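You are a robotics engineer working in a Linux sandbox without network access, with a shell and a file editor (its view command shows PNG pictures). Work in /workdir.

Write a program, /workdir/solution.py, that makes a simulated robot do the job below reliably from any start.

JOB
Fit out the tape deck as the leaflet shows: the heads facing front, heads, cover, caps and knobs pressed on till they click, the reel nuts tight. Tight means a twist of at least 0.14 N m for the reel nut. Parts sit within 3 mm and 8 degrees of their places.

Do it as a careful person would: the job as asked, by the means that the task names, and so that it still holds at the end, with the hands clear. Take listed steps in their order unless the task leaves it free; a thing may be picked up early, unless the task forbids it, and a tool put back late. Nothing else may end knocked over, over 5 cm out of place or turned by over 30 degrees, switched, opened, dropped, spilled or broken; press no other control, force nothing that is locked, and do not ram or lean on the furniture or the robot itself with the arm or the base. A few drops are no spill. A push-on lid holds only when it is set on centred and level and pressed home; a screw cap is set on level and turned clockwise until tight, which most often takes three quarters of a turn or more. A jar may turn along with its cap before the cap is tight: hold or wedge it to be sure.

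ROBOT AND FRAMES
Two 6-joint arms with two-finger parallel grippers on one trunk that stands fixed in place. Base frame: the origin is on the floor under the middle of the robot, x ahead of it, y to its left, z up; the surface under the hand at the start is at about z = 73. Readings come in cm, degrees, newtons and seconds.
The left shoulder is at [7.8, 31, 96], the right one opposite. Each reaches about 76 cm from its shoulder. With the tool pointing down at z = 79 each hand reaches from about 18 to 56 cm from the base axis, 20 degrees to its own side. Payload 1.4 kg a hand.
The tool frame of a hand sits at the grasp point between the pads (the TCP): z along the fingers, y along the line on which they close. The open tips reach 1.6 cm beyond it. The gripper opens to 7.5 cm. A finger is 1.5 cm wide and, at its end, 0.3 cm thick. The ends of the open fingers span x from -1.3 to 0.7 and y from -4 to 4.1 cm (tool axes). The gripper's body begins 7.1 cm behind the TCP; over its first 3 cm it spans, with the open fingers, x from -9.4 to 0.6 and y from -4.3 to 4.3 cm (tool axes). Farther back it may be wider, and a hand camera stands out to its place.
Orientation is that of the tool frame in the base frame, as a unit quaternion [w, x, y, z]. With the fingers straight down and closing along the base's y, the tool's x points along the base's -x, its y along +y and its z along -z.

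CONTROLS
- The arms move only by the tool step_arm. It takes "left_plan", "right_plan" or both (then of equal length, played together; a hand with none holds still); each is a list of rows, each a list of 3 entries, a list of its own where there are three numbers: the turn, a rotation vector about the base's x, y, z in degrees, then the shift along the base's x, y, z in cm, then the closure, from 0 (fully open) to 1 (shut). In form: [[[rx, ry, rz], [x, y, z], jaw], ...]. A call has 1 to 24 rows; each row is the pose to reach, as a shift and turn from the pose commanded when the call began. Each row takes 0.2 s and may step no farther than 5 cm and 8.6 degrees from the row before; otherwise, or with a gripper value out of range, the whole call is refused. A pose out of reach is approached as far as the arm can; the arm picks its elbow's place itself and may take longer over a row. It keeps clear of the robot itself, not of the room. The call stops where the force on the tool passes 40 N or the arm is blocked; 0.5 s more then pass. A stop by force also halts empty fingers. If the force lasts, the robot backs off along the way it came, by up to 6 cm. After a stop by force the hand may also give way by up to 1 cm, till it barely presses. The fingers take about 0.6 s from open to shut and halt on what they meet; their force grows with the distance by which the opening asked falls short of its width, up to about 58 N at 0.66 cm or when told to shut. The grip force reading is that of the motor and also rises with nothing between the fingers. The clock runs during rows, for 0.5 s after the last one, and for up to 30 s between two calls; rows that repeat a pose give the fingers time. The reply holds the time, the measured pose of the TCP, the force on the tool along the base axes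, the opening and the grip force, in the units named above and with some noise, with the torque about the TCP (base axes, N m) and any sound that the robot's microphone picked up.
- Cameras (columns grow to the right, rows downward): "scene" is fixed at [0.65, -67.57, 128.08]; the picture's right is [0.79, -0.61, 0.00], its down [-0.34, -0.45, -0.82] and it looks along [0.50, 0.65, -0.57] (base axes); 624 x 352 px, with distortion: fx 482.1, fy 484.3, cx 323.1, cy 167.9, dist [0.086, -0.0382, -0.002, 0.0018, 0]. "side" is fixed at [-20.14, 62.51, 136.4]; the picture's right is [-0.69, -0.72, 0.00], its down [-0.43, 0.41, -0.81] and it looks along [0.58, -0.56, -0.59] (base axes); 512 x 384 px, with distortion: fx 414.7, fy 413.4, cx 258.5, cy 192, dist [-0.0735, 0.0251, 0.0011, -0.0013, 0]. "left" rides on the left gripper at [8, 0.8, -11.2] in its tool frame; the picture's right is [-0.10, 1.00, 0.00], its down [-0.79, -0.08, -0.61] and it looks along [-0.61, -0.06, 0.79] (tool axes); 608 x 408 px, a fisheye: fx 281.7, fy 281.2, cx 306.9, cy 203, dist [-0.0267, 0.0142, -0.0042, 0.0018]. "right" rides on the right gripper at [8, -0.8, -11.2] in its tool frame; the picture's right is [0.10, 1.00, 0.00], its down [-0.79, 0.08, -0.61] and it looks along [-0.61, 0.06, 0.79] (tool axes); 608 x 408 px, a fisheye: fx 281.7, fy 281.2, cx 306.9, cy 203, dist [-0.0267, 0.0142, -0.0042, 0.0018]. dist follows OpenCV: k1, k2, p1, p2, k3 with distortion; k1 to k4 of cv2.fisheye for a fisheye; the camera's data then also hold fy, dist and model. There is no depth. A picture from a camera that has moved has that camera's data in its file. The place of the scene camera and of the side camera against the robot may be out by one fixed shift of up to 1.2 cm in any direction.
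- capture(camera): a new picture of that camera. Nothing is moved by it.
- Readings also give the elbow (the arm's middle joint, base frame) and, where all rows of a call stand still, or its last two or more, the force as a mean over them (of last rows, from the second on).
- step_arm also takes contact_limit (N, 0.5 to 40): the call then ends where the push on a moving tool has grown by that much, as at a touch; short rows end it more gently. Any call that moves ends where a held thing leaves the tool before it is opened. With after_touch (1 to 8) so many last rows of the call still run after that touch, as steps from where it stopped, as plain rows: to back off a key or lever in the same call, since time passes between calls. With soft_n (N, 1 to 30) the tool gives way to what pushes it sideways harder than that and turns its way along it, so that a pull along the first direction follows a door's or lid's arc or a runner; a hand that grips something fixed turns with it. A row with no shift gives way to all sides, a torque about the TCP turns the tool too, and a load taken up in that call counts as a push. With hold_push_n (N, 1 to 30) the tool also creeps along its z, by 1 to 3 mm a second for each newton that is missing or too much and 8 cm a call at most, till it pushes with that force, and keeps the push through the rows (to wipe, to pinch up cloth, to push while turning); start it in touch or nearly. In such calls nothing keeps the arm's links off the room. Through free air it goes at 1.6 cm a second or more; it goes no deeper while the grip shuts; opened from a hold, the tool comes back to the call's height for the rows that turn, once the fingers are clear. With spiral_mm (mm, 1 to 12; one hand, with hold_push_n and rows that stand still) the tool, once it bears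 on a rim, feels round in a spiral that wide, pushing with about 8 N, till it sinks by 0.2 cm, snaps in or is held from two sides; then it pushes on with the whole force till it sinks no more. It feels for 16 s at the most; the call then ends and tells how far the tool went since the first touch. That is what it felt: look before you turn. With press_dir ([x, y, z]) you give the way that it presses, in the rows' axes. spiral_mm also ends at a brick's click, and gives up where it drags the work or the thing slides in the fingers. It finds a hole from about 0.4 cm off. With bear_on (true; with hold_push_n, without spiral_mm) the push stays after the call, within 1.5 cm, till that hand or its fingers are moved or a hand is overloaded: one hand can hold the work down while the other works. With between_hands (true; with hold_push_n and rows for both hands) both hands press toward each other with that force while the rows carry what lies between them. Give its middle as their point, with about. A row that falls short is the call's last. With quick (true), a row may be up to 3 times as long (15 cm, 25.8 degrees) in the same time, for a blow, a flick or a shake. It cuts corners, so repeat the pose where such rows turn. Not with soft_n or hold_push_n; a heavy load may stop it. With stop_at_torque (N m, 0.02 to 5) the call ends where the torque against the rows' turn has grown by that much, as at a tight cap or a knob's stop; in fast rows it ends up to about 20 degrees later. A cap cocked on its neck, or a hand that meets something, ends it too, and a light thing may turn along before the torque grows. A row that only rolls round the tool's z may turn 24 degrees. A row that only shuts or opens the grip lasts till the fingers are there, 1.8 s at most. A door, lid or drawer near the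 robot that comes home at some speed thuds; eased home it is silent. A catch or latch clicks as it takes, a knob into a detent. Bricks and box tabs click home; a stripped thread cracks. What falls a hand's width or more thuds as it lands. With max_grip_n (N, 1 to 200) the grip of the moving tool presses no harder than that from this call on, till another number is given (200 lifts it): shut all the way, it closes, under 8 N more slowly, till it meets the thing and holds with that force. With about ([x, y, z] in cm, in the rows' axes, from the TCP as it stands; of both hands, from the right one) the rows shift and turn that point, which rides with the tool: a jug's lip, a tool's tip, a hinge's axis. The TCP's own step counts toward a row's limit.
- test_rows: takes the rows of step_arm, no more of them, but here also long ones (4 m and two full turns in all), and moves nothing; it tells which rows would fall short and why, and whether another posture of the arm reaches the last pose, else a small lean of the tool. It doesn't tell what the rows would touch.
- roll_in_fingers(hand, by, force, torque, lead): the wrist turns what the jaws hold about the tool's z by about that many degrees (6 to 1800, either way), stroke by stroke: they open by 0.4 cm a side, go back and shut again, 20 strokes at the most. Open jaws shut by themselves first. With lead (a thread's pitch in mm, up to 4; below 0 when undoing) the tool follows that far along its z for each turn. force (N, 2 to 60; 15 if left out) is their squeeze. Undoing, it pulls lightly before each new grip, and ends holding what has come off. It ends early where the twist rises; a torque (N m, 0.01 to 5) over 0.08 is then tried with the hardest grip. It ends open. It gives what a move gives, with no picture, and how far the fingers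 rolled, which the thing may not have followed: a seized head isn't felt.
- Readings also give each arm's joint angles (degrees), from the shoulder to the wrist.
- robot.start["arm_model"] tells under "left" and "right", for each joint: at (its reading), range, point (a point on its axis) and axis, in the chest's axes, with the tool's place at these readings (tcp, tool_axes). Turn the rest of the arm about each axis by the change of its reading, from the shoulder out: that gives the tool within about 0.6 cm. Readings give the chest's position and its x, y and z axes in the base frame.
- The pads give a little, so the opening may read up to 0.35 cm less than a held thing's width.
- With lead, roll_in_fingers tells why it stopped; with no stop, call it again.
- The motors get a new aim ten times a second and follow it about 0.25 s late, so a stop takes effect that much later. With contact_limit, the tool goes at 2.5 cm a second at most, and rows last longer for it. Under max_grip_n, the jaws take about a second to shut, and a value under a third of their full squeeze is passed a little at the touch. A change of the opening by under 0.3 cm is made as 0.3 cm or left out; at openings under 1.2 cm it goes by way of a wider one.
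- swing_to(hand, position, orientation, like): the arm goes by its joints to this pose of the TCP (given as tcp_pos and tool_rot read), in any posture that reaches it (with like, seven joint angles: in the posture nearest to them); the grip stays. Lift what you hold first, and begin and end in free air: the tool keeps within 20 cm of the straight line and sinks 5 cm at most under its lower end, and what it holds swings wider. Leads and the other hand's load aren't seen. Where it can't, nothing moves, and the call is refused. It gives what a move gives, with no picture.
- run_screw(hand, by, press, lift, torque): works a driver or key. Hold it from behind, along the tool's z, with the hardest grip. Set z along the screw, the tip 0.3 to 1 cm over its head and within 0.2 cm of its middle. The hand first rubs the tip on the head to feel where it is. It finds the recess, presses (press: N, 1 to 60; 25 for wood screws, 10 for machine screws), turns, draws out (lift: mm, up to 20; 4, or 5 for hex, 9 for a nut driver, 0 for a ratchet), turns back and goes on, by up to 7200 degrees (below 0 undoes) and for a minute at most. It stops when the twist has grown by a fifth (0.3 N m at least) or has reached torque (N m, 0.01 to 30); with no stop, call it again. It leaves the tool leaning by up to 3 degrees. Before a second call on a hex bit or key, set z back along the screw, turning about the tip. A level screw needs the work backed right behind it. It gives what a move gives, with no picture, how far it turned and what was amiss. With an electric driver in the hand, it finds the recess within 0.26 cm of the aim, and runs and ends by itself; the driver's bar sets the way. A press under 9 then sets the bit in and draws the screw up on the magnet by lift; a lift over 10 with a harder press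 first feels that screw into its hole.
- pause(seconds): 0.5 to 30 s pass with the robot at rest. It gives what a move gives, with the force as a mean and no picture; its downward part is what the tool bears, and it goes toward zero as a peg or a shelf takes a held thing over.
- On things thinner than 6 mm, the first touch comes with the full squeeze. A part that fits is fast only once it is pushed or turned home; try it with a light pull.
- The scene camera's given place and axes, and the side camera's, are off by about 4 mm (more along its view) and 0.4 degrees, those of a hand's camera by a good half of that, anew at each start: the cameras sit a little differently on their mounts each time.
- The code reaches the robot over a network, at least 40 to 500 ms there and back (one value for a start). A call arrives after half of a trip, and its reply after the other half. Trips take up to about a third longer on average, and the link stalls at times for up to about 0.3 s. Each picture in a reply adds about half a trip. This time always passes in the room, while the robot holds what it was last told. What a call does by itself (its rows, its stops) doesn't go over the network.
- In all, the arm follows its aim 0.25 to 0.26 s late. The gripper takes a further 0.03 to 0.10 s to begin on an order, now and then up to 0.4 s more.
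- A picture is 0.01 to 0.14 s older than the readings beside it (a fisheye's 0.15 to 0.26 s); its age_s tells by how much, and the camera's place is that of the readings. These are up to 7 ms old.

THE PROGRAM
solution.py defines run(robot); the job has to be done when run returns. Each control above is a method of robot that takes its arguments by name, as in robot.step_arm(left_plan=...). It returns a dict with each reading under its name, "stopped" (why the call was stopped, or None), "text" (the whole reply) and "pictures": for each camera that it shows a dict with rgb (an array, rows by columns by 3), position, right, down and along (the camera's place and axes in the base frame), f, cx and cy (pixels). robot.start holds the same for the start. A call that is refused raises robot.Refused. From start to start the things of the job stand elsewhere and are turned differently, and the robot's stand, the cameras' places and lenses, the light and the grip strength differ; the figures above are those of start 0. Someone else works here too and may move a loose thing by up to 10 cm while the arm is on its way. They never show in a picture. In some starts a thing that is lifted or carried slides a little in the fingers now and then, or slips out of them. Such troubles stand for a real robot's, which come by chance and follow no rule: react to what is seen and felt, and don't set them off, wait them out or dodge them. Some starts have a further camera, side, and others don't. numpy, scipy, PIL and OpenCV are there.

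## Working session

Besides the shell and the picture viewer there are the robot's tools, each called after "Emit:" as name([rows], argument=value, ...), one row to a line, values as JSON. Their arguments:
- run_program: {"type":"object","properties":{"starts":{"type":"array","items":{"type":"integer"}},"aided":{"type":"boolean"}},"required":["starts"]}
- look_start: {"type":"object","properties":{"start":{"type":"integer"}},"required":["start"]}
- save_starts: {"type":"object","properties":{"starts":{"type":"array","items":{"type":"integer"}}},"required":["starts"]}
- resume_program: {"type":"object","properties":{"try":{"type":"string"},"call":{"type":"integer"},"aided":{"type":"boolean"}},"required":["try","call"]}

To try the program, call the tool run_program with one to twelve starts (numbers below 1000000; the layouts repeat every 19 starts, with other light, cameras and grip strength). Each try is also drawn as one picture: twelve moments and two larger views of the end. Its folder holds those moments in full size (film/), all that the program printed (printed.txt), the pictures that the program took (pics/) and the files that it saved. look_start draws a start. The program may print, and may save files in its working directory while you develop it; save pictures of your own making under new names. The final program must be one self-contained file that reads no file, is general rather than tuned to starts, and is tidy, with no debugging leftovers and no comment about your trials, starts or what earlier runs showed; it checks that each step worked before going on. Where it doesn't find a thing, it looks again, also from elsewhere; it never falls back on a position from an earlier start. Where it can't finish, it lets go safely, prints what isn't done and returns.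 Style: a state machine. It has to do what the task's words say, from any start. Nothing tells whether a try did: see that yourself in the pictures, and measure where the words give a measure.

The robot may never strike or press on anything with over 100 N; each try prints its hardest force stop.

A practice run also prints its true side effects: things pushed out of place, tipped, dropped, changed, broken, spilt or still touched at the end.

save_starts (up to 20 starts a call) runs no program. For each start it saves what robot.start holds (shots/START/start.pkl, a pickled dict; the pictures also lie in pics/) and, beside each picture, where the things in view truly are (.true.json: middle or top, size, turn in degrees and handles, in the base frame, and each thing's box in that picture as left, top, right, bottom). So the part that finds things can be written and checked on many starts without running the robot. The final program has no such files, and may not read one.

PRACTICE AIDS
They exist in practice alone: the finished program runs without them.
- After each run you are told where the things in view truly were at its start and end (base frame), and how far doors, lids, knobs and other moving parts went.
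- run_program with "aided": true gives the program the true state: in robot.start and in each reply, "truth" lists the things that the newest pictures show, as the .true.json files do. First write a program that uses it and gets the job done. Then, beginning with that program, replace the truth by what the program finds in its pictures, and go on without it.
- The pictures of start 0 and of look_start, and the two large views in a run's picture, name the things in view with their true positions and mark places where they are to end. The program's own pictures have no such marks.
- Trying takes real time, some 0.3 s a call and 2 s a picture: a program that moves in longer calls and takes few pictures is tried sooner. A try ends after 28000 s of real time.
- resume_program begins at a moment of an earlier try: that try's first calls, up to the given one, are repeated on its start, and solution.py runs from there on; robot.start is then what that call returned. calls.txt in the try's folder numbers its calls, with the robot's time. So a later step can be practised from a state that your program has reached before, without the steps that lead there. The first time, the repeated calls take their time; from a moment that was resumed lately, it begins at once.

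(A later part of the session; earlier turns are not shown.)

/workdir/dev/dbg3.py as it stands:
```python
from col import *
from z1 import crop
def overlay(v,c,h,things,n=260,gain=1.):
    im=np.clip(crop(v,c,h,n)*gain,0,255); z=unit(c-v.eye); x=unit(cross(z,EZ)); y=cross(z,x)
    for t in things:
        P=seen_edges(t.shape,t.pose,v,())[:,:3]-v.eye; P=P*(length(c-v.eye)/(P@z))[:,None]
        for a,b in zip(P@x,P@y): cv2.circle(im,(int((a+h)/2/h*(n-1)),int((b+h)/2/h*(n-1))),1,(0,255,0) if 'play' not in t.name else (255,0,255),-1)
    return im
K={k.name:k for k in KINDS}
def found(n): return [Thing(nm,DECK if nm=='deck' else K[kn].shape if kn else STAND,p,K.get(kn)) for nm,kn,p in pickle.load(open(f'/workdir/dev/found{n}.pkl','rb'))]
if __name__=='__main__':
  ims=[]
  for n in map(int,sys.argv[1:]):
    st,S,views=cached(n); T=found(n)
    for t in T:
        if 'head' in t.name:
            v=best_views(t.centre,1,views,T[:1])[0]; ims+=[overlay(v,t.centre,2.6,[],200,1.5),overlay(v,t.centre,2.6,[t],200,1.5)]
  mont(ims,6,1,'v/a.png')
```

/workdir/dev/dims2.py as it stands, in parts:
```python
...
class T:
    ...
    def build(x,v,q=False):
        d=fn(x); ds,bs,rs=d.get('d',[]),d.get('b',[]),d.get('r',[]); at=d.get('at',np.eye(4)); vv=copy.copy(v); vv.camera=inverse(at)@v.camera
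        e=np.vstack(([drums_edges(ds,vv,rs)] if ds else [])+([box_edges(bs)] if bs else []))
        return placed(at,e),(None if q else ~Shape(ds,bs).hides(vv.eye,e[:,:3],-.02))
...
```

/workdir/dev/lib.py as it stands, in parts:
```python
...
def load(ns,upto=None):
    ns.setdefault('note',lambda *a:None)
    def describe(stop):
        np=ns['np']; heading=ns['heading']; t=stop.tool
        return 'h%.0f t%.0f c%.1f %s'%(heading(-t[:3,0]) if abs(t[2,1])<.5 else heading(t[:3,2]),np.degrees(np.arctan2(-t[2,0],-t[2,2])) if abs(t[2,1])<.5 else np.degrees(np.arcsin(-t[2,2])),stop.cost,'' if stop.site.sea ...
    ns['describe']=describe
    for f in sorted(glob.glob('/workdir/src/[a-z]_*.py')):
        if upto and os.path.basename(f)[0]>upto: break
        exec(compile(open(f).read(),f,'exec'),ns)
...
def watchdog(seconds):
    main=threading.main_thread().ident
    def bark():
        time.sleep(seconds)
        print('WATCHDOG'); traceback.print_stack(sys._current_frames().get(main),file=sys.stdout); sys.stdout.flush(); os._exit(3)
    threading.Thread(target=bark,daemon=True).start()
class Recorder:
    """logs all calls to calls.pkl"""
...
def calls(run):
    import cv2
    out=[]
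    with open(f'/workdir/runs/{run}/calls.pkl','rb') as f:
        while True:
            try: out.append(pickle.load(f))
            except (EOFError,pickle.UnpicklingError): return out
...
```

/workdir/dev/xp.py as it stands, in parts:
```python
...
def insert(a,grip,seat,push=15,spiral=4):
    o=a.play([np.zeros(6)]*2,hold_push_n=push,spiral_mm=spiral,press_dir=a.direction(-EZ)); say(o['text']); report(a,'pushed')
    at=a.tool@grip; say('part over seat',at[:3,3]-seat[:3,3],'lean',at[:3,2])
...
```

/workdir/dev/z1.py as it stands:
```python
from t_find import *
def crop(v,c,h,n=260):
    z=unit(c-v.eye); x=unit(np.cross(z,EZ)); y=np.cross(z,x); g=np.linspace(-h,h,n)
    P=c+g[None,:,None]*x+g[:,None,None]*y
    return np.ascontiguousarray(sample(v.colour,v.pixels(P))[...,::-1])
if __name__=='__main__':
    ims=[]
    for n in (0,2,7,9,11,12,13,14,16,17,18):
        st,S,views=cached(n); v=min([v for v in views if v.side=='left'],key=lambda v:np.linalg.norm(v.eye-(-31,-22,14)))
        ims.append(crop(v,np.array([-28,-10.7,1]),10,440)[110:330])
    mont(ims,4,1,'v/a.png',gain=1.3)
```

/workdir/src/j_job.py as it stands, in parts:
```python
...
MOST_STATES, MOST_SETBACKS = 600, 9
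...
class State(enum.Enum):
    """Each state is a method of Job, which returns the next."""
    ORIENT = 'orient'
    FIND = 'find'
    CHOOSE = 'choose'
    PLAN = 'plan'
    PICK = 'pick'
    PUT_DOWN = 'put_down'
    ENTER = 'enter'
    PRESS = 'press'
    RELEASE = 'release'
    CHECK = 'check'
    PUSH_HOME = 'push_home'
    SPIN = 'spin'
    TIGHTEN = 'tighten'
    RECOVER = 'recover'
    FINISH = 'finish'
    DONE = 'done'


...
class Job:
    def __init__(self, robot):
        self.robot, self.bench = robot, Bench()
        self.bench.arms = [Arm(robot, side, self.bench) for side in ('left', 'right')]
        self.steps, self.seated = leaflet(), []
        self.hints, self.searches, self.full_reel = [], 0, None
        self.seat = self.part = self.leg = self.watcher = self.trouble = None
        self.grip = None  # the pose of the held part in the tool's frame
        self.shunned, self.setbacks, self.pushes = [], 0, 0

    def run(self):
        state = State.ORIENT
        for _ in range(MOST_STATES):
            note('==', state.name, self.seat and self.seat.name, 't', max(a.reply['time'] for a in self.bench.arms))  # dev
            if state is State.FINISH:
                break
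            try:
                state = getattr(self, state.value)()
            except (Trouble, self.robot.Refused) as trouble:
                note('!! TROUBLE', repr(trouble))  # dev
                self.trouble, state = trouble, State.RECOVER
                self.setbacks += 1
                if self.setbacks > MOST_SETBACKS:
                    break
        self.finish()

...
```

```bash
cd /workdir; sed -n 331,700p src/j_job.py
```

```text
        self.part.pose = stop.pose
        return State.PLAN if self.confirm(self.views_from_above(self.part.centre)) else State.FIND

    def views_from_above(self, place):
        return self.view_of(place, 18 + self.part.shape.radius) if is_low(self.arm, self.arm.tool, place) else [self.arm.look()]

    # ------------------------------------------------------------------------------------------ fitting

    @property
    def nose(self):
        """The point of the part that goes first onto its post or into its slot."""
        return self.part.shape.low[2] * EZ

    def goal(self, height, offset=(0, 0, 0), lean=(0, 0, 0)):
        """The tool's pose with the part's nose so high over its seat, shifted and leaning (degrees) in the deck's axes."""
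        seat = self.seat.pose(self.bench)
        at = pose(apply(seat, self.nose) - self.leg.end.pose[:3, :3] @ self.nose, self.leg.end.pose[:3, :3] if self.part.kind.round else seat[:3, :3])
        return self.holding_at(moved(at, seat[:3, :3] @ offset + height * EZ, seat[:3, :3] @ np.radians(lean), apply(seat, self.nose)))

    def over_seat(self):
        """Where the held part's nose is from its seated place, in the deck's axes."""
        return apply(inverse(self.seat.pose(self.bench)) @ self.arm.tool @ self.grip, self.nose) - self.nose

    def post_watcher(self):
        """Brings the other hand's camera to where it sees the held part from above."""
        other = next(arm for arm in self.bench.arms if arm is not self.arm)
        place = apply(self.arm.tool @ self.grip, self.part.shape.high[2] * EZ) + 0.1 * EZ
        tool = viewpoint(other, place, 19 + 0.5 * self.part.shape.radius, screens=[Thing('hand', hand_at(self.arm.opening, True), self.arm.tool)])
        if tool is not None:
            other.set_opening(FULL_OPENING)
            self.travel(other, tool)
            self.watcher = other

    def sight_held(self, resting=False):
        """Learns from a picture where the held part is. If it rests on top of its post or slot, its height is known."""
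        arm, shape = self.arm, self.part.shape
        hand = [Thing('hand', hand_at(arm.opening, True), arm.tool)] * bool(self.watcher)
        view = (self.watcher or arm).look(self.held() + hand, loaded=resting and not self.watcher)
        if not self.watcher and not resting:
            return self.fit_grip(view, 0.04, 0.08, 1.0)
        if view.placed:
            tool, things = arm.tool if self.watcher else view.tool, self.others() + hand
            at = believed = tool @ self.grip
            if resting:
                at = pose(EZ * (apply(self.seat.pose(self.bench), self.nose)[2] + self.seat.entry - apply(at, self.nose)[2])) @ at
            shifts = grid(*[spread(-0.6, 0.6, 0.06)] * 2, (0,)).reshape(-1, 3)
            best = shifts[np.argmax(support(shape, at, [view], things, shifts, 1.0) - 0.1 * length(shifts))]
            freedom = freedom_of(np.diag([0.2, 0.2, 0.02 if resting else 0.15]), np.diag([1.5, 1.5, 0.0 if self.part.kind.round else 0.5]))
            at = refine(shape, pose(best) @ at, [view], freedom, things, expected=at)
            note('   held', resting, apply(at, self.nose) - apply(believed, self.nose), np.degrees(difference(at, believed)[3:]), support(shape, at, [view], things))  # dev
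            if support(shape, at, [view], things)[0] > 0.15:
                self.grip = inverse(tool) @ (at if not (resting and self.watcher) else pose(EZ * (believed[2, 3] - at[2, 3])) @ at)
        return None

    def enter(self):
        """Gets the part onto its post or into its slot, looking where it has come to rest after each miss."""
        arm, seat = self.arm, self.seat
        self.travel(arm, self.goal(seat.entry + 1.2))
        arm.sounds = ''
        for attempt in range(10):
            if not self.watcher and (attempt == 3 or attempt == 0 and is_low(arm, arm.tool, seat.pose(self.bench)[:3, 3])):
                self.post_watcher()
            self.sight_held()
            around = 0.11 * (attempt > 3) * turn(EZ, 140 * attempt) @ EX
            entered = self.sweep(around, attempt) if self.part.shape is HEAD else self.peck(around)
            self.feel_grip()
            if entered:
                return State.PRESS
            self.sight_held(resting=True)
            arm.move(self.goal(seat.entry + 1.0), steady=True)
        self.shunned.append(self.leg.end.tool)
        raise Trouble(f'the {self.part.name} would not go into its place')

    def peck(self, offset):
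        """Lowers the part onto its post, and tells whether it went on."""
        arm, entry = self.arm, self.seat.entry
        holes = apply(self.grip, [self.nose + x * EX for x in ((-6, 6) if self.part.kind is COVERS else (0,))])
        arm.move(self.goal(entry + 0.7, offset), pace=0.4)
        for height in (0.4, 0.3, 0.25, 0.25):
            arm.move(self.goal(entry + height, offset))
            note('   hover', self.over_seat(), np.degrees(difference(arm.tool, self.goal(0))[3:]))  # dev
            if length((apply(arm.tool, holes) - apply(self.goal(0, offset), holes))[:, :2]).max() < 0.07:
                break
        arm.move(self.goal(entry - 0.8, offset), pace=0.15)
        note('   peck', self.over_seat(), entry, arm.felt('ft_force'), arm.sounds)  # dev
        return self.over_seat()[2] < entry - 0.4

    def sweep(self, offset, attempt):
        """Draws a head's blade, one corner down, over its slot till that corner is caught, then rights it and presses.

        It tells whether the blade went in.
        """
        arm, entry = self.arm, self.seat.entry
        pointing = self.leg.end.tool[:3, 2] @ self.bench.deck.pose[:3, :3]
        x, y = np.where(abs(pointing[:2]) > 0.1, -np.sign(pointing[:2]), (-1) ** attempt)
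        way, lean = np.array([x, y, 0]), np.array([-7 * y, 3.5 * x, 0])
        start = self.goal(entry + 0.4, offset - 0.28 * way, lean)
        arm.move(start, pace=0.5)
        arm.settle(start, 0.1, 2, apply(self.grip, self.nose))
        note('   start', self.over_seat())  # dev
        arm.move(self.goal(entry - 0.25, offset - 0.28 * way, lean), self.goal(entry - 0.35, offset + 0.55 * way, lean), pace=0.07)
        note('   swept', self.over_seat(), arm.felt('ft_force'))  # dev
        righted = self.goal(entry - 0.3, offset)
        arm.move(self.goal(entry - 0.6, offset + 0.3 * way), self.pressing(righted, 9), pace=0.2, steady=True)
        note('   righted', self.over_seat(), np.degrees(difference(arm.tool, self.goal(0))[3:]), arm.felt('ft_force'), arm.sounds)  # dev
        if 'snap' not in arm.sounds and self.over_seat()[2] > entry - 0.45:
            arm.move(self.pressing(righted, 16), pace=0.15, steady=True)
            note('   pressed', self.over_seat(), np.degrees(difference(arm.tool, self.goal(0))[3:]), arm.felt('ft_force'), arm.sounds)  # dev
        return 'snap' in arm.sounds or self.over_seat()[2] < entry - 0.5

    def pressing(self, tool, force):
        return self.arm.pressing(tool, apply(tool @ self.grip, self.nose), -force * EZ)

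    def press(self):
        """Lowers the part to its seat and, if it is one that clicks, presses till it does."""
        arm, seat = self.arm, self.seat
        lowest = THREAD_START - 0.25 if seat.kind is NUTS else self.leg.end.pose[2, 3] - seat.pose(self.bench)[2, 3] if seat.kind is REELS else -0.05
        if 'snap' not in arm.sounds and self.part.shape is not HEAD:
            arm.move(self.goal(lowest), pace=0.25, steady=True)
            note('   lowered', self.over_seat(), arm.felt('ft_force'), arm.sounds)  # dev
        for force in (14, 22, 30) if seat.clicks else ():
            if 'snap' not in arm.sounds:
                arm.move(self.pressing(self.goal(0), force), pace=0.15, steady=True)
                note('   press', force, self.over_seat(), np.degrees(difference(arm.tool, self.goal(0))[3:]), arm.felt('ft_force'), arm.sounds, arm.reply['stopped'])  # dev
        if seat.clicks and not arm.reply['stopped']:
            arm.move(self.goal(0), pace=0.4, steady=True)
        return State.RELEASE

    def release(self):
        self.let_go(self.leg.end)
        return State.CHECK

    def height_over_seat(self):
        """How high above its seat a picture shows the part, or None if it isn't there."""
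        part, seat = self.part, self.seat.pose(self.bench)
        views, things = self.views_from_above(seat[:3, 3]), self.others()
        shifts = np.outer(spread(-0.1, self.seat.entry + 0.2, 0.05), EZ)
        at = pose(shifts[np.argmax(support(part.shape, seat, views, things, shifts, 0.7))]) @ seat
        part.pose = refine(part.shape, at, views, freedom_of(np.diag([0.02, 0.02, 0.3]), np.diag([1.5, 1.5, 0.0])), things)
        seen = sight(part.kind, part.pose, views, things)
        note('   height', part.pose[:3, 3] - seat[:3, 3], np.degrees(difference(part.pose, seat)[3:]), seen)  # dev
        return part.pose[2, 3] - seat[2, 3] if seen > 0.45 * part.kind.plain else None

    def check(self):
        """Sees whether the part has stayed in its place and is all the way down."""
        height, seat = self.height_over_seat(), self.seat
        if height is None or height > seat.entry - 0.15:
            self.lose(self.part, seat.pose(self.bench)[:3, 3])
            raise Trouble(f'the {self.part.name} has not stayed in its place')
        if seat.kind is NUTS:
            return State.SPIN
        if height > 0.22 or seat.clicks and 'snap' not in self.arm.sounds:
            return State.PUSH_HOME
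        return self.accept()

    def accept(self):
        self.part.pose, self.seat.done = self.seat.pose(self.bench), True
        self.seated.append(self.part)
        return State.CHOOSE

    def touch_pose(self, point):
        """A tool pose in which the shut fingers' lowest edge is on a point of the part's top."""
        choices = list(itertools.product(range(0, 360, 15), range(20, 51, 5)))
        tools = np.array([pose(point, hand_axes(*choice)) @ pose(-LOWEST_CORNERS[0]) for choice in choices])
        tool = next(easiest(self.arm, tools, [tilt / 40 for _, tilt in choices], 0, 0.5, obstacles(self.arm, self.part)), None)
        if tool is None:
            raise Trouble(f'the top of the {self.part.name} is out of reach')
        return tool

    def push_home(self):
        """Pushes with the shut fingers on a part that is in its place but not all the way down."""
        arm, part = self.arm, self.part
        self.pushes += 1
        if self.pushes > 3:
            print(f'The {self.seat.name} would not go all the way down.')
            return State.FINISH
        beside_post = 0 if self.seat.clicks else min(0.75 * part.shape.high[0], 1.2)
        point = part.pose[:3, 3] + part.shape.high[2] * EZ + beside_post * unit((arm.foot - part.centre) * (1, 1, 0))
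        tool, travel = self.touch_pose(point), part.pose[2, 3] - self.seat.pose(self.bench)[2, 3]
        arm.open_to(0, max_grip_n=10)
        self.travel(arm, pose(2 * EZ) @ tool)
        arm.look()
        arm.move(pose(0.4 * EZ) @ tool, pace=0.4)
        arm.move(pose(-travel * EZ) @ tool, arm.pressing(pose(-travel * EZ) @ tool, point, -(18 + 4 * self.pushes if self.seat.clicks else 6) * EZ), pace=0.15)
        note('   pushed', apply(arm.tool, LOWEST_CORNERS[0]) - point, arm.felt('ft_force'), arm.sounds)  # dev
        arm.move(pose(RISE * EZ) @ tool, pace=0.4, steady=True)
        arm.open_to(FULL_OPENING)
        return State.CHECK

    # ------------------------------------------------------------------------------------------ the nuts

    def nut_height(self):
        height = self.height_over_seat()
        if height is None:
            self.lose(self.part, self.seat.pose(self.bench)[:3, 3])
            raise Trouble('the reel nut has come off its spindle')
        return height

    def spin(self):
        """Runs the nut down its thread with a fingertip that goes round on its top."""
        arm, seat, stalls = self.arm, self.seat.pose(self.bench), 0
        height = self.part.pose[2, 3] - seat[2, 3]
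        for _ in range(6):
            top = seat[:3, 3] + (height + NUT.high[2]) * EZ
            tool, turns_left = self.touch_pose(top), min(4, height / PITCH + 1)
            arm.open_to(0, max_grip_n=10)
            self.travel(arm, pose(0.95 * EX + 1.5 * EZ) @ tool)
            arm.move(pose(0.95 * EX + 0.4 * EZ) @ tool, pace=0.4)
            pressed = arm.pressing(tool, top, -4 * EZ)
            arm.move(pose(0.95 * EX) @ pressed, pace=0.15)
            note('   touch', apply(arm.tool, LOWEST_CORNERS[0]) - top, arm.felt('ft_force'))  # dev
            arm.move(*[pose(1.2 * turn(EZ, -360 * f) @ EX - min(height, PITCH * f) * EZ) @ pressed for f in np.arange(0.1, turns_left, 0.1)], steady=True)
            note('   orbited', turns_left, apply(arm.tool, LOWEST_CORNERS[0]) - top, arm.felt('ft_force'))  # dev
            arm.set_opening(4.5)
            self.shift(arm, [RISE * EZ], pace=0.4)
            before, height = height, self.nut_height()
            stalls += before - height < 0.08
            if height < 0.06 or stalls > (height > 0.15):
                break
        return State.TIGHTEN

    def stroke(self):
        """Tool poses along the longest clockwise turn that the hand can make about the nut."""
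        arm, axis = self.arm, self.seat.pose(self.bench)[:3, 3]
        middle, things = np.r_[axis[:2], self.part.pose[2, 3] + 1.1], obstacles(arm, self.part)
        directions, arcs = heading(axis - arm.foot) + np.arange(98, -99, -7), []
        for tilt in range(0, 51, 10):
            tools = np.array([pose(middle, hand_axes(d, tilt)) @ pose(-np.array(BITES[tilt > 20][0])) for d in directions])
            fine = [cost < 1.8 and clearance(arm_balls(arm, q, 4.2), things) > 0.3 for cost, q in zip(strain(arm, tools), arm.calibration.joints(tools)[0])]
            arcs += [[tools[k] for k in run] for ok, run in itertools.groupby(range(len(tools)), fine.__getitem__) if ok]
        arc = max(arcs, key=lambda tools: min(len(tools), 15), default=[])
        if len(arc) < 4:
            raise Trouble('the reel nut cannot be turned')
        return arc[max(0, (len(arc) - 15) // 2):][:15]

    def tighten(self):
        """Turns the nut with the fingers, stroke by stroke, till it is down and has twice stopped the hand."""
        arm, stops = self.arm, 0
        for _ in range(50):
            arc = self.stroke()
            arm.set_opening(4.4)
            self.travel(arm, pose(2 * EZ) @ arc[0])
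            arm.move(arc[0], pace=0.3)
            arm.settle(arc[0], 0.15, 2)
            arm.open_to(0, max_grip_n=20)
            note('   gripped', arm.opening, arm.felt('wrist_torque'))  # dev
            gripped = 2.4 < arm.opening < 3.2
            if gripped:
                start = arm.tool  # dev
                arm.move(*[pose(-PITCH * k * 7 / 360 * EZ) @ tool for k, tool in enumerate(arc)][1:], pace=0.6, stop_at_torque=TIGHTENING_TORQUE)
                note('   turned', np.degrees(difference(arm.tool, start)[5]), len(arc) * 7 - 7, arm.opening, arm.felt('wrist_torque'), arm.reply['stopped'], arm.sounds)  # dev
            stopped = gripped and 'torque' in (arm.reply['stopped'] or '')
            arm.open_to(4.4)
            self.shift(arm, [2.5 * EZ], pace=0.5)
            stops = stops + 1 if self.nut_height() < 0.15 and stopped else 0
            if stops == 2:
                return self.accept()
        print(f'The {self.seat.name} would not get tight.')
        return State.FINISH

    # ------------------------------------------------------------------------------------------ setbacks and the end

    def recover(self):
        """Gets the hand clear, puts back what it holds, and starts the seat over."""
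        if self.grip is not None:
            self.shift(self.arm, [2 * EZ], pace=0.4)
            if isinstance(self.trouble, Slipped):
                self.lose(self.part, (self.arm.tool @ self.grip)[:3, 3])
                self.grip = None
            else:
                return self.put_down(self.leg.start)
        for arm in self.bench.arms:
            if not arm.parked:
                self.shift(arm, [2 * EZ], pace=0.5)
        return State.FIND

    def finish(self):
        """Lets go, takes the hands clear and tells what isn't done."""
        actions = [lambda: self.grip is not None and self.put_down(self.leg.start)]
        actions += [functools.partial(self.park, arm) for arm in self.bench.arms if self.bench.deck]
        for action in actions:
            try:
                action()
            except (Trouble, self.robot.Refused) as trouble:
                self.trouble = trouble
        undone = [seat.name for step in self.steps for seat in step if not seat.done]
        if undone:
            print(f'Not done: {", ".join(undone)}.', f'The last trouble: {self.trouble}.' if self.trouble else '')
        else:
            print('The tape deck is fitted out.')


def run(robot):
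    Job(robot).run()
```

View /workdir/start0/pics/000_scene.png

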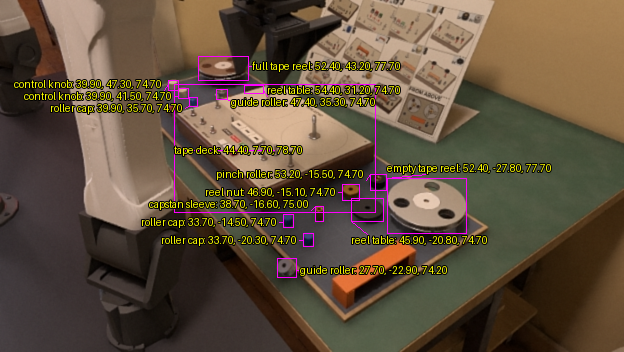

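```bash
cd /workdir; cat dev/t_plan.py dev/mont.py dev/t_find.py; sed -n 1,40p solution.py; ls runs/012* | head -30; ls start0/pics pics
```

```text
from dbg3 import *
from t_parts import NM
SV=pickle.load(open('/workdir/dev/surveys.pkl','rb'))
class FakeRobot:
    def __init__(s,st): s.start=st
def scene(n):
    S=SV[n]; st=pickle.load(open(glob.glob(f'/workdir/runs/00[67]_start{n}/log.pkl')[0],'rb'))[0]
    bench=Bench(); T=found(n); bench.deck=T[0]; bench.parts=T[1:]
    for t in truth(n,S['deck']):
        if t['name']=='guide roller':
            g=min([p for p in bench.parts if p.kind is GUIDE_ROLLERS],key=lambda p:length(p.centre-t['world']))
            if length(g.centre-t['world'])>1:
                g=min([p for p in bench.parts if p.kind is GUIDE_ROLLERS and all(length(p.centre-u['world'])>1 for u in truth(n,S['deck']))],key=lambda p:0)
                g.pose=resting(GUIDE_ROLLER,EX if t['tilt']>80 else -EZ,t['world'],TABLE_Z,t.get('yaw',0))
    bench.parts+=[stand_under(p) for p in bench.parts if p.kind and stand_under(p) and not any(length(q.centre-stand_under(p).centre)<.5 for q in bench.parts)]
    for side in ('left','right'):
        a=Arm(FakeRobot(st),side,bench); c=a.calibration; c.stand=S['base'][side]; c.errors=S['errors'][side].copy(); c.errors[12:]=0; c.mount=S['mount'][side]; bench.arms.append(a)
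        a.reading=pose((27,a.hand_side*38,97),hand_axes(0,0))
    return bench
def desc(stop):
    t=stop.tool; return 'h%.0f t%.0f c%.1f'%(heading(-t[:3,0]) if abs(t[2,1])<.5 else heading(t[:3,2]),np.degrees(np.arctan2(-t[2,0],-t[2,2])) if abs(t[2,1])<.5 else np.degrees(np.arcsin(-t[2,2])),stop.cost)
def test(n,steps=range(9),verbose=False):
    bench=scene(n); out=[]; T0=time.time()
    for k,step in enumerate(leaflet()):
        step=sorted(step,key=lambda s:min(p.pose[2,2] for p in bench.parts if p.kind is s.kind)>.9) if k==0 else step
        for seat in step:
            c=[p for p in bench.parts if p.kind is seat.kind and not hasattr(p,'done')]
            part=min(c,key=lambda p:p.centre[0]) if seat.kind is REELS or seat.place[0]<0 else max(c,key=lambda p:p.centre[0])
            if k in steps:
                t0=time.time(); legs,cost=plan(bench,part,site_of(part),seat.site(bench),[])
                if verbose or cost>6.5:
                    out.append('  %s %s T%.0f: %.1f %.1fs '%(seat.name,part.centre[:2].round(0),angle_between(part.pose[:3,2],EZ),cost,time.time()-t0)+' | '.join('%s w%.2f %s > %s %s'%(l.arm.side[0],l.grasp.width,desc(l.start),desc(l.end),l.end.pose[:2,3].round(0) if not l.end.site.seat else '') for l in legs or []))
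            part.pose=seat.pose(bench); part.done=True
    print(n,'%.0fs'%(time.time()-T0),*['\n'+o for o in out],flush=True)
if __name__=='__main__':
    for n in sys.argv[2:]: test(int(n),eval(sys.argv[1]),len(sys.argv)==3)
import cv2, numpy as np,glob,sys,os
def mont(ims,cols,scale=1.,out='v/a.png',labels=None,gain=1.):
    ims=[cv2.resize(np.clip(i*float(gain),0,255).astype('uint8'),None,fx=scale,fy=scale,interpolation=cv2.INTER_CUBIC) for i in ims]
    h=max(i.shape[0] for i in ims); w=max(i.shape[1] for i in ims)
    rows=(len(ims)+cols-1)//cols
    M=np.zeros((rows*h,cols*w,3),'uint8')
    for k,i in enumerate(ims):
        y,x=k//cols*h,k%cols*w
        M[y:y+i.shape[0],x:x+i.shape[1]]=i if i.ndim==3 else i[...,None]
        if labels: cv2.putText(M,str(labels[k]),(x+3,y+14),0,0.5,(0,255,255),1,cv2.LINE_AA)
    cv2.imwrite(out,M)
import sys; sys.path.insert(0,'/workdir/dev')
from lib import *; load(globals())
from mont import mont
np.set_printoptions(suppress=True,precision=2,linewidth=200)
def toolp(o,side):
    q=o[side+'_tool_rot']; return pose(o[side+'_tcp_pos'],Rotation.from_quat(q[1:]+q[:1]).as_matrix())
def campose(p): return pose(p['position'],square_axes([p['right'],p['down'],p['along']]))
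reels=[Thing("r",REEL,pose((x,8,3.2))) for x in (-35.5,35.5)]
def survey(d,verbose=False,k0=0):
    st,log=pickle.load(open(d,'rb')); out=[]; cal={}; t0=time.time(); seqs={}; deck=None; txt=''; dd=np.diag([.2,.2,.01])**2
    for side in ('left','right'):
        seq=[(st,st['pictures'][side])]+[(o,c['pictures'][side]) for s,o,c in log if s==side]; seq[0],seq[k0]=seq[k0],seq[0]; seqs[side]=seq
        K=Kinematics(st['arm_model'][side],pose(st['chest position'],square_axes(st['chest axes'])))
        o,p=seq[0]; rd=toolp(o,side); m=inverse(rd)@campose(p); v=View(p,rd@m,rd,hand_at(7.5))
        m2,sh=fit_mount(v,m,7.5); c=cal[side]=Calibration(K,m2); v.camera=rd@m2
        f=find_deck(v,c.doubt(rd)); txt+=' | '
        if f is None:
            seq[0],seq[1]=seq[1],seq[0]; o,p=seq[0]; rd=toolp(o,side); v=View(p,rd@m2,rd,hand_at(7.5)); f=find_deck(v,c.doubt(rd))
        if f is None: continue
        v.camera=f.camera; v.tool=f.camera@inverse(m2)
        if deck is None:
            M=find_mat(v,f.deck); deck=Thing('deck',DECK,inverse(M)@f.deck); txt+=' mat %s %.0f'%(M[:2,3].round(0),heading(M[:3,0]))
        stand=deck.pose@inverse(f.deck); c.restart(stand); c.learn(rd,stand@f.camera,np.kron(np.eye(2),stand[:3,:3])@f.information@np.kron(np.eye(2),stand[:3,:3].T))
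        for o,p in seq:
            rd=toolp(o,side); t=c.tool(rd); v=View(p,t@c.mount,t,hand_at(7.5)); f=locate_surely(v,c.doubt(rd),[deck]+reels,deck.pose,dd)
            txt+=' %d+%d'%(100*f.on_mat[0]/max(1,f.on_mat[1]),100*f.on_deck[0]/max(1,f.on_deck[1]))
            if f.sound(): deck.pose,dd=f.deck,f.deck_doubt+np.diag([.02,.02,.0005])**2; c.learn(rd,f.camera,f.information); v.camera=f.camera; v.tool=f.camera@inverse(c.mount); v.side=side; out.append(v)
            else: txt+='!!'
    if verbose: print(d[9:-8],deck.pose[:2,3],'%.2f'%heading(deck.pose[:3,0]),txt,'%.1fs'%(time.time()-t0))
    return st,log,out,deck,cal
if __name__=='__main__':
    for d in sorted(glob.glob('runs/00[67]_*/log.pkl')): survey(d,True)
def cached(n):
    S=pickle.load(open('/workdir/dev/surveys.pkl','rb'))[n]
    st,log=pickle.load(open(glob.glob(f'/workdir/runs/00[67]_start{n}/log.pkl')[0],'rb')); out=[]
    for side in ('left','right'):
        seq=[(st,st['pictures'][side])]+[(o,c['pictures'][side]) for s,o,c in log if s==side]
        for s,cam,tool in S['views']:
            if s!=side: continue
            o,p=min(seq,key=lambda x:np.linalg.norm(difference(S['base'][side]@toolp(x[0],side),tool)*LEVERS))
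            v=View(p,cam,tool,hand_at(7.5)); v.side=side; v.placed=True; out.append(v)
    return st,S,out
import sys,os; sys.path.insert(0,'/workdir/dev')
from xp import *
def simple(a,name,shape,xy,seat,top,w,tilt,h=None,press=None,keep=False):
    bench=a.bench; say('=====',name); th=Thing(name,shape,pose(xy)); bench.parts.append(th)
    grip=pick(a,th,tilt,w,h=h); S=bench.deck.pose@pose(seat); bench.parts.remove(th)
    grip=hover(a,th,grip,S,top-seat[2]+.7); lower(a,grip,S,top-seat[2],press)
    if keep: th.pose=a.tool@grip; return th,S,grip
    release(a,th,S,w); bench.parts.append(th)
BLADE=np.array([0,0,-.65])
def blade_at(S,grip,off,lean=(0,0)):
    return S@pose(off,rotation(np.radians([*lean,0])))@pose(-BLADE)@inverse(grip)
def corner(a,grip,S,err,lean=(10,-5),slide=.45,press=.45):
    # lean about x by +10 lowers the -y edge; about y by -5 lowers the -x edge
    w=-np.array([1,1,0.]); e=np.r_[err,0]; up=.09
    a.move(blade_at(S,grip,e-w*(.15,.1,0)+EZ*(.4+up),lean)); a.settle(blade_at(S,grip,e-w*(.15,.1,0)+EZ*(.4+up),lean),.08,1,apply(grip,BLADE)); rel(a,grip,S,' start',BLADE)
    a.move(blade_at(S,grip,e-w*(.15,.1,0)+EZ*(up-press*.7),lean),blade_at(S,grip,e+w*slide+EZ*(up-press),lean),pace=.05); rel(a,grip,S,' slid',BLADE)
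    a.move(blade_at(S,grip,e+w*slide*.7+EZ*(-press-.1)),blade_at(S,grip,e+EZ*(-press-.2)),pace=.2,steady=True); p=rel(a,grip,S,' straight',BLADE)
    return p[2]<-.22
def run(robot):
    lib.watchdog(1700); robot=lib.Recorder(robot); n=int(os.getcwd().split('start')[-1])//19
    bench,arms=begin(robot,['right','left'] if n!=4 else ['left']); L,R=arms['left'],arms['right']; rng=np.random.default_rng(0)
    if n==0:
        simple(R,'table',REEL_TABLE,(28.5,1.5,0),(*SPINDLES[1],.3),4.7,5.4,25,1.0); do_reel(R,L,bench,bench.parts[1],1)
        a=R; nut,S,grip=simple(a,'nut',NUT,(22.8,2.5,0),(*SPINDLES[1],3.1),4.7,2.9,35,1.1,keep=True)
        a.open_to(4.2); nut_height(a,nut,S); d0=radial(a,S[:3,3])[0]
        for k in range(9):
            at=lambda d:tip_at(np.r_[S[:2,3],nut.pose[2,3]+1.0],hand_axes(d0+d,35))
            a.move(*[at(d) for d in np.linspace(0 if k==0 else -35,35,10)[1:]]); a.settle(at(35),.15,1); a.open_to(0,max_grip_n=15); say('before',torque(a)); t=a.tool
            a.move(*[moved(t,(0,0,-.001*d),-EZ*d*DEGREE,S[:3,3]) for d in np.arange(7,71,7)],stop_at_torque=.2); report(a,'turned'); say(np.degrees(difference(a.tool,t)[3:]),torque(a),brief(a.reply))
            a.open_to(4.2); nut_height(a,nut,S)
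        a.move(moved(a.tool,(0,0,5)))
    if n==1:
        simple(L,'table',REEL_TABLE,(-23.5,10,0),(*SPINDLES[0],.3),4.7,5.4,15,1.0); do_reel(L,R,bench,bench.parts[0],0)
        a=L; nut,S,grip=simple(a,'nut',NUT,(-22.8,2.5,0),(*SPINDLES[0],3.1),4.7,2.9,0,.9,keep=True)
        a.open_to(4.2); nut_height(a,nut,S)
        for k in range(5):
            a.note(robot.roll_in_fingers(hand='left',by=180,force=15,torque=.2,lead=1.0)); report(a,'rolled'); say([l for l in a.reply['text'].split('\n') if not l.startswith(('left_','right_','chest'))],torque(a)); a.closure=1-a.opening/7.5; nut_height(a,nut,S)
        a.move(moved(a.tool,(0,0,5)))
    if n==4:
        a=L
runs/012_start0:
calls.pkl
calls.txt
film
film.png
log.txt
pics
printed.txt
solution.py

runs/012_start19:
calls.pkl
calls.txt
film
film.png
log.txt
pics
printed.txt
solution.py

runs/012_start57:
calls.pkl
calls.txt
film
film.png
log.txt
pics
printed.txt
solution.py

pics:

start0/pics:
000_left.json
000_left.png
000_right.json
000_right.png
000_scene.json
000_scene.png
000_side.json
000_side.png
```

```bash
cd /workdir; cp solution.py dev/old_xp_solution.py
cat > dev/runner.py <<'EOF'
"""dev runner: loads src/* as module sol, logs notes, checkpoints the job at each state"""
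import sys,os,types,pickle,time,traceback,io,glob,shutil
sys.path.insert(0,'/workdir/dev')
import lib
def module(note=None):
    m=types.ModuleType('sol'); sys.modules['sol']=m
    if note: m.note=note
    lib.load(m.__dict__); m.np.set_printoptions(suppress=True,precision=2,linewidth=250,legacy='1.25')
    return m
def constants(m):
    c={k:v for k,v in vars(m).items() if isinstance(v,(m.Kind,m.Body,m.Thing))}
    c.update({f'HEADS{k}':h for k,h in enumerate(m.HEADS)}); return c
def dumps(m,job,extra):
    ids={id(v):k for k,v in constants(m).items()}; ids[id(job.robot)]='robot'
    f=io.BytesIO(); p=pickle.Pickler(f); p.persistent_id=lambda o:ids.get(id(o)); p.dump((job,extra)); return f.getvalue()
def loads(m,data,robot):
    c=constants(m); c['robot']=robot
    u=pickle.Unpickler(io.BytesIO(data)); u.persistent_load=c.__getitem__; return u.load()
def checkpoints(run):
    out=[]
    with open(f'/workdir/runs/{run}/states.pkl','rb') as f:
        while True:
            try: out.append(pickle.load(f))
            except (EOFError,pickle.UnpicklingError): return out
def fmt(a):
    import numpy as np
    if isinstance(a,(float,np.floating)): return '%.2f'%a
    if isinstance(a,(list,tuple)): return '('+' '.join(map(fmt,a))+')'
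    if isinstance(a,np.ndarray) and a.ndim==1: return '['+' '.join(('%.2f'%x).replace('0.','.',1) if abs(x)<1 and a.dtype.kind=='f' else '%.1f'%x if a.dtype.kind=='f' else str(x) for x in a)+']'
    return str(a)
def main(robot,steps=None,seconds=3600,resume=None,patch=None):
    lib.watchdog(seconds); robot=lib.Recorder(robot); log=open('log.txt','w'); T0=time.time(); C0=time.process_time()
    def note(*a): print('%4d'%robot.n,*map(fmt,a),file=log,flush=True)
    m=module(note); states=open('states.pkl','wb')
    open('source.py','w').write(''.join(open(f).read() for f in sorted(glob.glob('/workdir/src/[a-z]_*.py'))))
    if patch: patch(m)
    if resume:
        n,name,data=[c for c in checkpoints(resume[0]) if c[0]==resume[1]][resume[2] if len(resume)>2 else -1]
        job,_=loads(m,data,robot); job.state=m.State[name]; robot.n=n
    else:
        job=m.Job(robot)
        if steps is not None: job.steps=steps(job.steps)
    for s in m.State:
        def wrap(f,s=s):
            def g(self,*a):
                if not a: pickle.dump((robot.n,s.name,dumps(m,self,None)),states); states.flush()
                return f(self,*a)
            return g
        setattr(m.Job,s.value,wrap(getattr(m.Job,s.value)))
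    try: job.run()
    except Exception: traceback.print_exc(file=sys.stdout); traceback.print_exc(file=log)
    print('real %.0f cpu %.0f calls %d'%(time.time()-T0,time.process_time()-C0,robot.n))
def number(): return int(os.getcwd().split('start')[-1].split('_')[0])
EOF
cat > dev/build.py <<'EOF'
import glob,sys,re
src=''.join(open(f).read() for f in sorted(glob.glob('/workdir/src/[a-z]_*.py')))
src=''.join(l for l in src.splitlines(True) if not l.rstrip().endswith('# dev'))
out=sys.argv[1] if len(sys.argv)>1 else '/workdir/solution.py'
compile(src,out,'exec'); open(out,'w').write(src); print(out,len(src.splitlines()),'lines; longest',max(map(len,src.splitlines())))
EOF
cat > dev/lint.py <<'EOF'
import ast,sys,builtins,symtable,collections,subprocess
subprocess.run([sys.executable,'/workdir/dev/build.py','/tmp/built.py'])
src=open('/tmp/built.py').read(); top=symtable.symtable(src,'x','exec')
defined={s.get_name() for s in top.get_symbols() if s.is_assigned() or s.is_imported() or s.is_namespace()}
def walk(t):
    for s in t.get_symbols():
        if s.is_global() and s.is_referenced() and s.get_name() not in defined and not hasattr(builtins,s.get_name()): print('undefined',s.get_name(),'in',t.get_name())
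        if t.get_type()=='function' and s.is_local() and not s.is_referenced() and s.get_name() not in('_','self') and not any(s.get_name() in c.get_identifiers() for c in t.get_children()): print('unused local',s.get_name(),'in',t.get_name())
    for c in t.get_children(): walk(c)
walk(top); tree=ast.parse(src)
used=collections.Counter(n.id for n in ast.walk(tree) if isinstance(n,ast.Name) and isinstance(n.ctx,ast.Load))
print('unused globals',[d for d in defined if not used[d]])
attrs=collections.Counter(n.attr for n in ast.walk(tree) if isinstance(n,ast.Attribute) and isinstance(n.ctx,ast.Load))
stored={n.attr for n in ast.walk(tree) if isinstance(n,ast.Attribute) and isinstance(n.ctx,ast.Store)}
meths={f.name for c in ast.walk(tree) if isinstance(c,ast.ClassDef) for f in c.body if isinstance(f,ast.FunctionDef)}
fields={f.target.id for c in ast.walk(tree) if isinstance(c,ast.ClassDef) for f in c.body if isinstance(f,ast.AnnAssign)}
print('unused attrs',[a for a in stored|meths|fields if not attrs[a] and not a.startswith('__')])
print('unknown self attrs',{n.attr for n in ast.walk(tree) if isinstance(n,ast.Attribute) and isinstance(n.value,ast.Name) and n.value.id in('self','arm','part','seat','view','bench','stop','kind','site','leg') and n.attr not in stored|meths|fields})
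EOF
python - <<'EOF'
import re
p='/workdir/src/j_job.py'; s=open(p).read()
s=s.replace("    DONE = 'done'\n","")
s=s.replace("""        self.shunned, self.setbacks, self.pushes = [], 0, 0

    def run(self):
        state = State.ORIENT
        for _ in range(MOST_STATES):
            note('==', state.name,""","""        self.shunned, self.setbacks, self.pushes = [], 0, 0
        self.state = State.ORIENT

    def run(self):
        for _ in range(MOST_STATES):
            note('==', self.state.name,""")
s=s.replace("            if state is State.FINISH:","            if self.state is State.FINISH:").replace("state = getattr(self, state.value)()","self.state = getattr(self, self.state.value)()").replace("self.trouble, state = trouble","self.trouble, self.state = trouble")
open(p,'w').write(s)
EOF
python dev/lint.py
```

```text
/tmp/built.py 2252 lines; longest 166
unused local step in rectangle
unused local radius in drum
unused local x in drum
unused local y in drum
unused local y0 in __init__
unused local y1 in __init__
unused local x in distances
unused local y in distances
unused local z in distances
unused local .0 in genexpr
unused local .0 in genexpr
unused local .0 in genexpr
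unused local .0 in genexpr
unused local step in ridges
unused local section in hand_body
unused local opening in finger_edges
unused local .0 in genexpr
unused local .0 in genexpr
unused local sizes in locate_surely
unused local ways in locate_surely
unused local .0 in genexpr
unused local origin in follow
unused local last in move
unused local a in swing
unused local b in swing
unused local floor in poses
unused local .0 in genexpr
unused local radius in best_views
unused local things in best_views
unused local points in best_views
unused local .0 in genexpr
unused local .0 in genexpr
unused local tints in likely_places
unused local .0 in genexpr
unused local .0 in genexpr
unused local .0 in genexpr
unused local .0 in genexpr
unused local ring in tape_on
unused local but in obstacles
unused local lift in other_hand
unused local raised in way_to
unused local home in way_to
unused local .0 in genexpr
unused local .0 in genexpr
unused local .0 in genexpr
unused local middle in pinches
unused local width in pinches
unused local cost in pinches
unused local start in pinches
unused local filling in best
unused local own in best
unused local .0 in genexpr
unused local cost in route
unused local .0 in genexpr
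unused local .0 in genexpr
unused local kind in loose
unused local tool in shift
unused local stand in lose
unused local .0 in genexpr
unused local again in find
unused local .0 in genexpr
unused local .0 in genexpr
unused local .0 in genexpr
unused local .0 in genexpr
unused local .0 in genexpr
unused local .0 in genexpr
unused local point in touch_pose
unused local middle in stroke
unused local things in stroke
unused local tilt in stroke
unused globals ['wrap', 'tip_at', 'field']
unused attrs ['press', 'push_home', 'spin', 'recover', 'check', 'release', 'felt', 'orient', 'choose', 'enter', 'pick', 'tighten', 'plan']
unknown self attrs {'HEIGHTS', 'STEP', 'SCATTER', 'USUAL', 'DOUBT'}
```

```bash
cd /workdir; sed -i "/unused local/d" dev/lint.py; cat dev/dbg3.py; python - <<'EOF'
import sys; sys.path.insert(0,'dev')
from lib import *
c=calls('012_start0')
print({k:(v if k not in('pictures','arm_model','text') else '...') for k,v in c[0][2].items()})
p=c[0][2]['pictures']['left']; print({k:v for k,v in p.items() if k!='rgb'})
for n,kw,o in c:
    if o.get('stopped'): print(n,{k:v for k,v in kw.items() if 'plan' not in k},o['stopped'],'|',[l for l in o['text'].split('\n') if not l.startswith(('left_','right_','chest'))])
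print(c[5][0],c[5][2].keys())
EOF
grep -rhi "torque" runs/*/calls.txt runs/*/log.txt 2>/dev/null| grep -i stop | head -5
```

```text
from col import *
from z1 import crop
def overlay(v,c,h,things,n=260,gain=1.):
    im=np.clip(crop(v,c,h,n)*gain,0,255); z=unit(c-v.eye); x=unit(cross(z,EZ)); y=cross(z,x)
    for t in things:
        P=seen_edges(t.shape,t.pose,v,())[:,:3]-v.eye; P=P*(length(c-v.eye)/(P@z))[:,None]
        for a,b in zip(P@x,P@y): cv2.circle(im,(int((a+h)/2/h*(n-1)),int((b+h)/2/h*(n-1))),1,(0,255,0) if 'play' not in t.name else (255,0,255),-1)
    return im
K={k.name:k for k in KINDS}
def found(n): return [Thing(nm,DECK if nm=='deck' else K[kn].shape if kn else STAND,p,K.get(kn)) for nm,kn,p in pickle.load(open(f'/workdir/dev/found{n}.pkl','rb'))]
if __name__=='__main__':
  ims=[]
  for n in map(int,sys.argv[1:]):
    st,S,views=cached(n); T=found(n)
    for t in T:
        if 'head' in t.name:
            v=best_views(t.centre,1,views,T[:1])[0]; ims+=[overlay(v,t.centre,2.6,[],200,1.5),overlay(v,t.centre,2.6,[t],200,1.5)]
  mont(ims,6,1,'v/a.png')
{'stopped': None, 'text': '...', 'time': 0.0, 'left_tcp_pos': [27.42, 44.13, 97.59], 'left_tool_rot': [0.0, -0.003, 1.0, 0.004], 'left_ft_force': [-0.3, -0.1, 0.7], 'left_wrist_torque': [-0.02, -0.01, -0.02], 'left_gripper_width': 7.5, 'left_grip_force': 0.0, 'left_joint angles': [-28.5, 4.6, 0.0, 100.8, 74.4, 90.4, -28.2], 'left_elbow': [9.6, 32.0, 122.3], 'right_tcp_pos': [29.12, -16.28, 103.1], 'right_tool_rot': [0.0, -0.003, 1.0, 0.003], 'right_ft_force': [-0.3, -0.5, -0.4], 'right_wrist_torque': [0.01, 0.0, 0.03], 'right_gripper_width': 7.5, 'right_grip_force': 0.0, 'right_joint angles': [26.3, 8.6, 0.0, 83.6, 87.6, 89.7, 26.1], 'right_elbow': [11.3, -27.4, 122.11], 'chest position': [-0.0, 0.01, 95.99], 'chest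 axes': [[1.0, 0.0, 0.0], [0.0, 1.0, 0.0], [0.0, 0.0, 1.0]], 'pictures': '...', 'arm_model': '...'}
{'position': array([ 19.36,  44.78, 108.74]), 'right': array([0.0911, 0.9957, 0.0108]), 'down': array([ 0.7879, -0.0788,  0.6107]), 'along': array([ 0.609 , -0.0472, -0.7917]), 'f': 281.7, 'cx': 306.9, 'cy': 203.0, 'fy': 281.2, 'dist': array([-0.0267,  0.0142, -0.0042,  0.0018]), 'model': 'fisheye', 'age_s': 0.231}
step_arm dict_keys(['stopped', 'text', 'time', 'left_tcp_pos', 'left_tool_rot', 'left_ft_force', 'left_wrist_torque', 'left_gripper_width', 'left_grip_force', 'left_joint angles', 'left_elbow', 'right_tcp_pos', 'right_tool_rot', 'right_ft_force', 'right_wrist_torque', 'right_gripper_width', 'right_grip_force', 'right_joint angles', 'right_elbow', "left joints allow a turn about the tool's z of", 'chest position', 'chest axes', 'pictures'])
```

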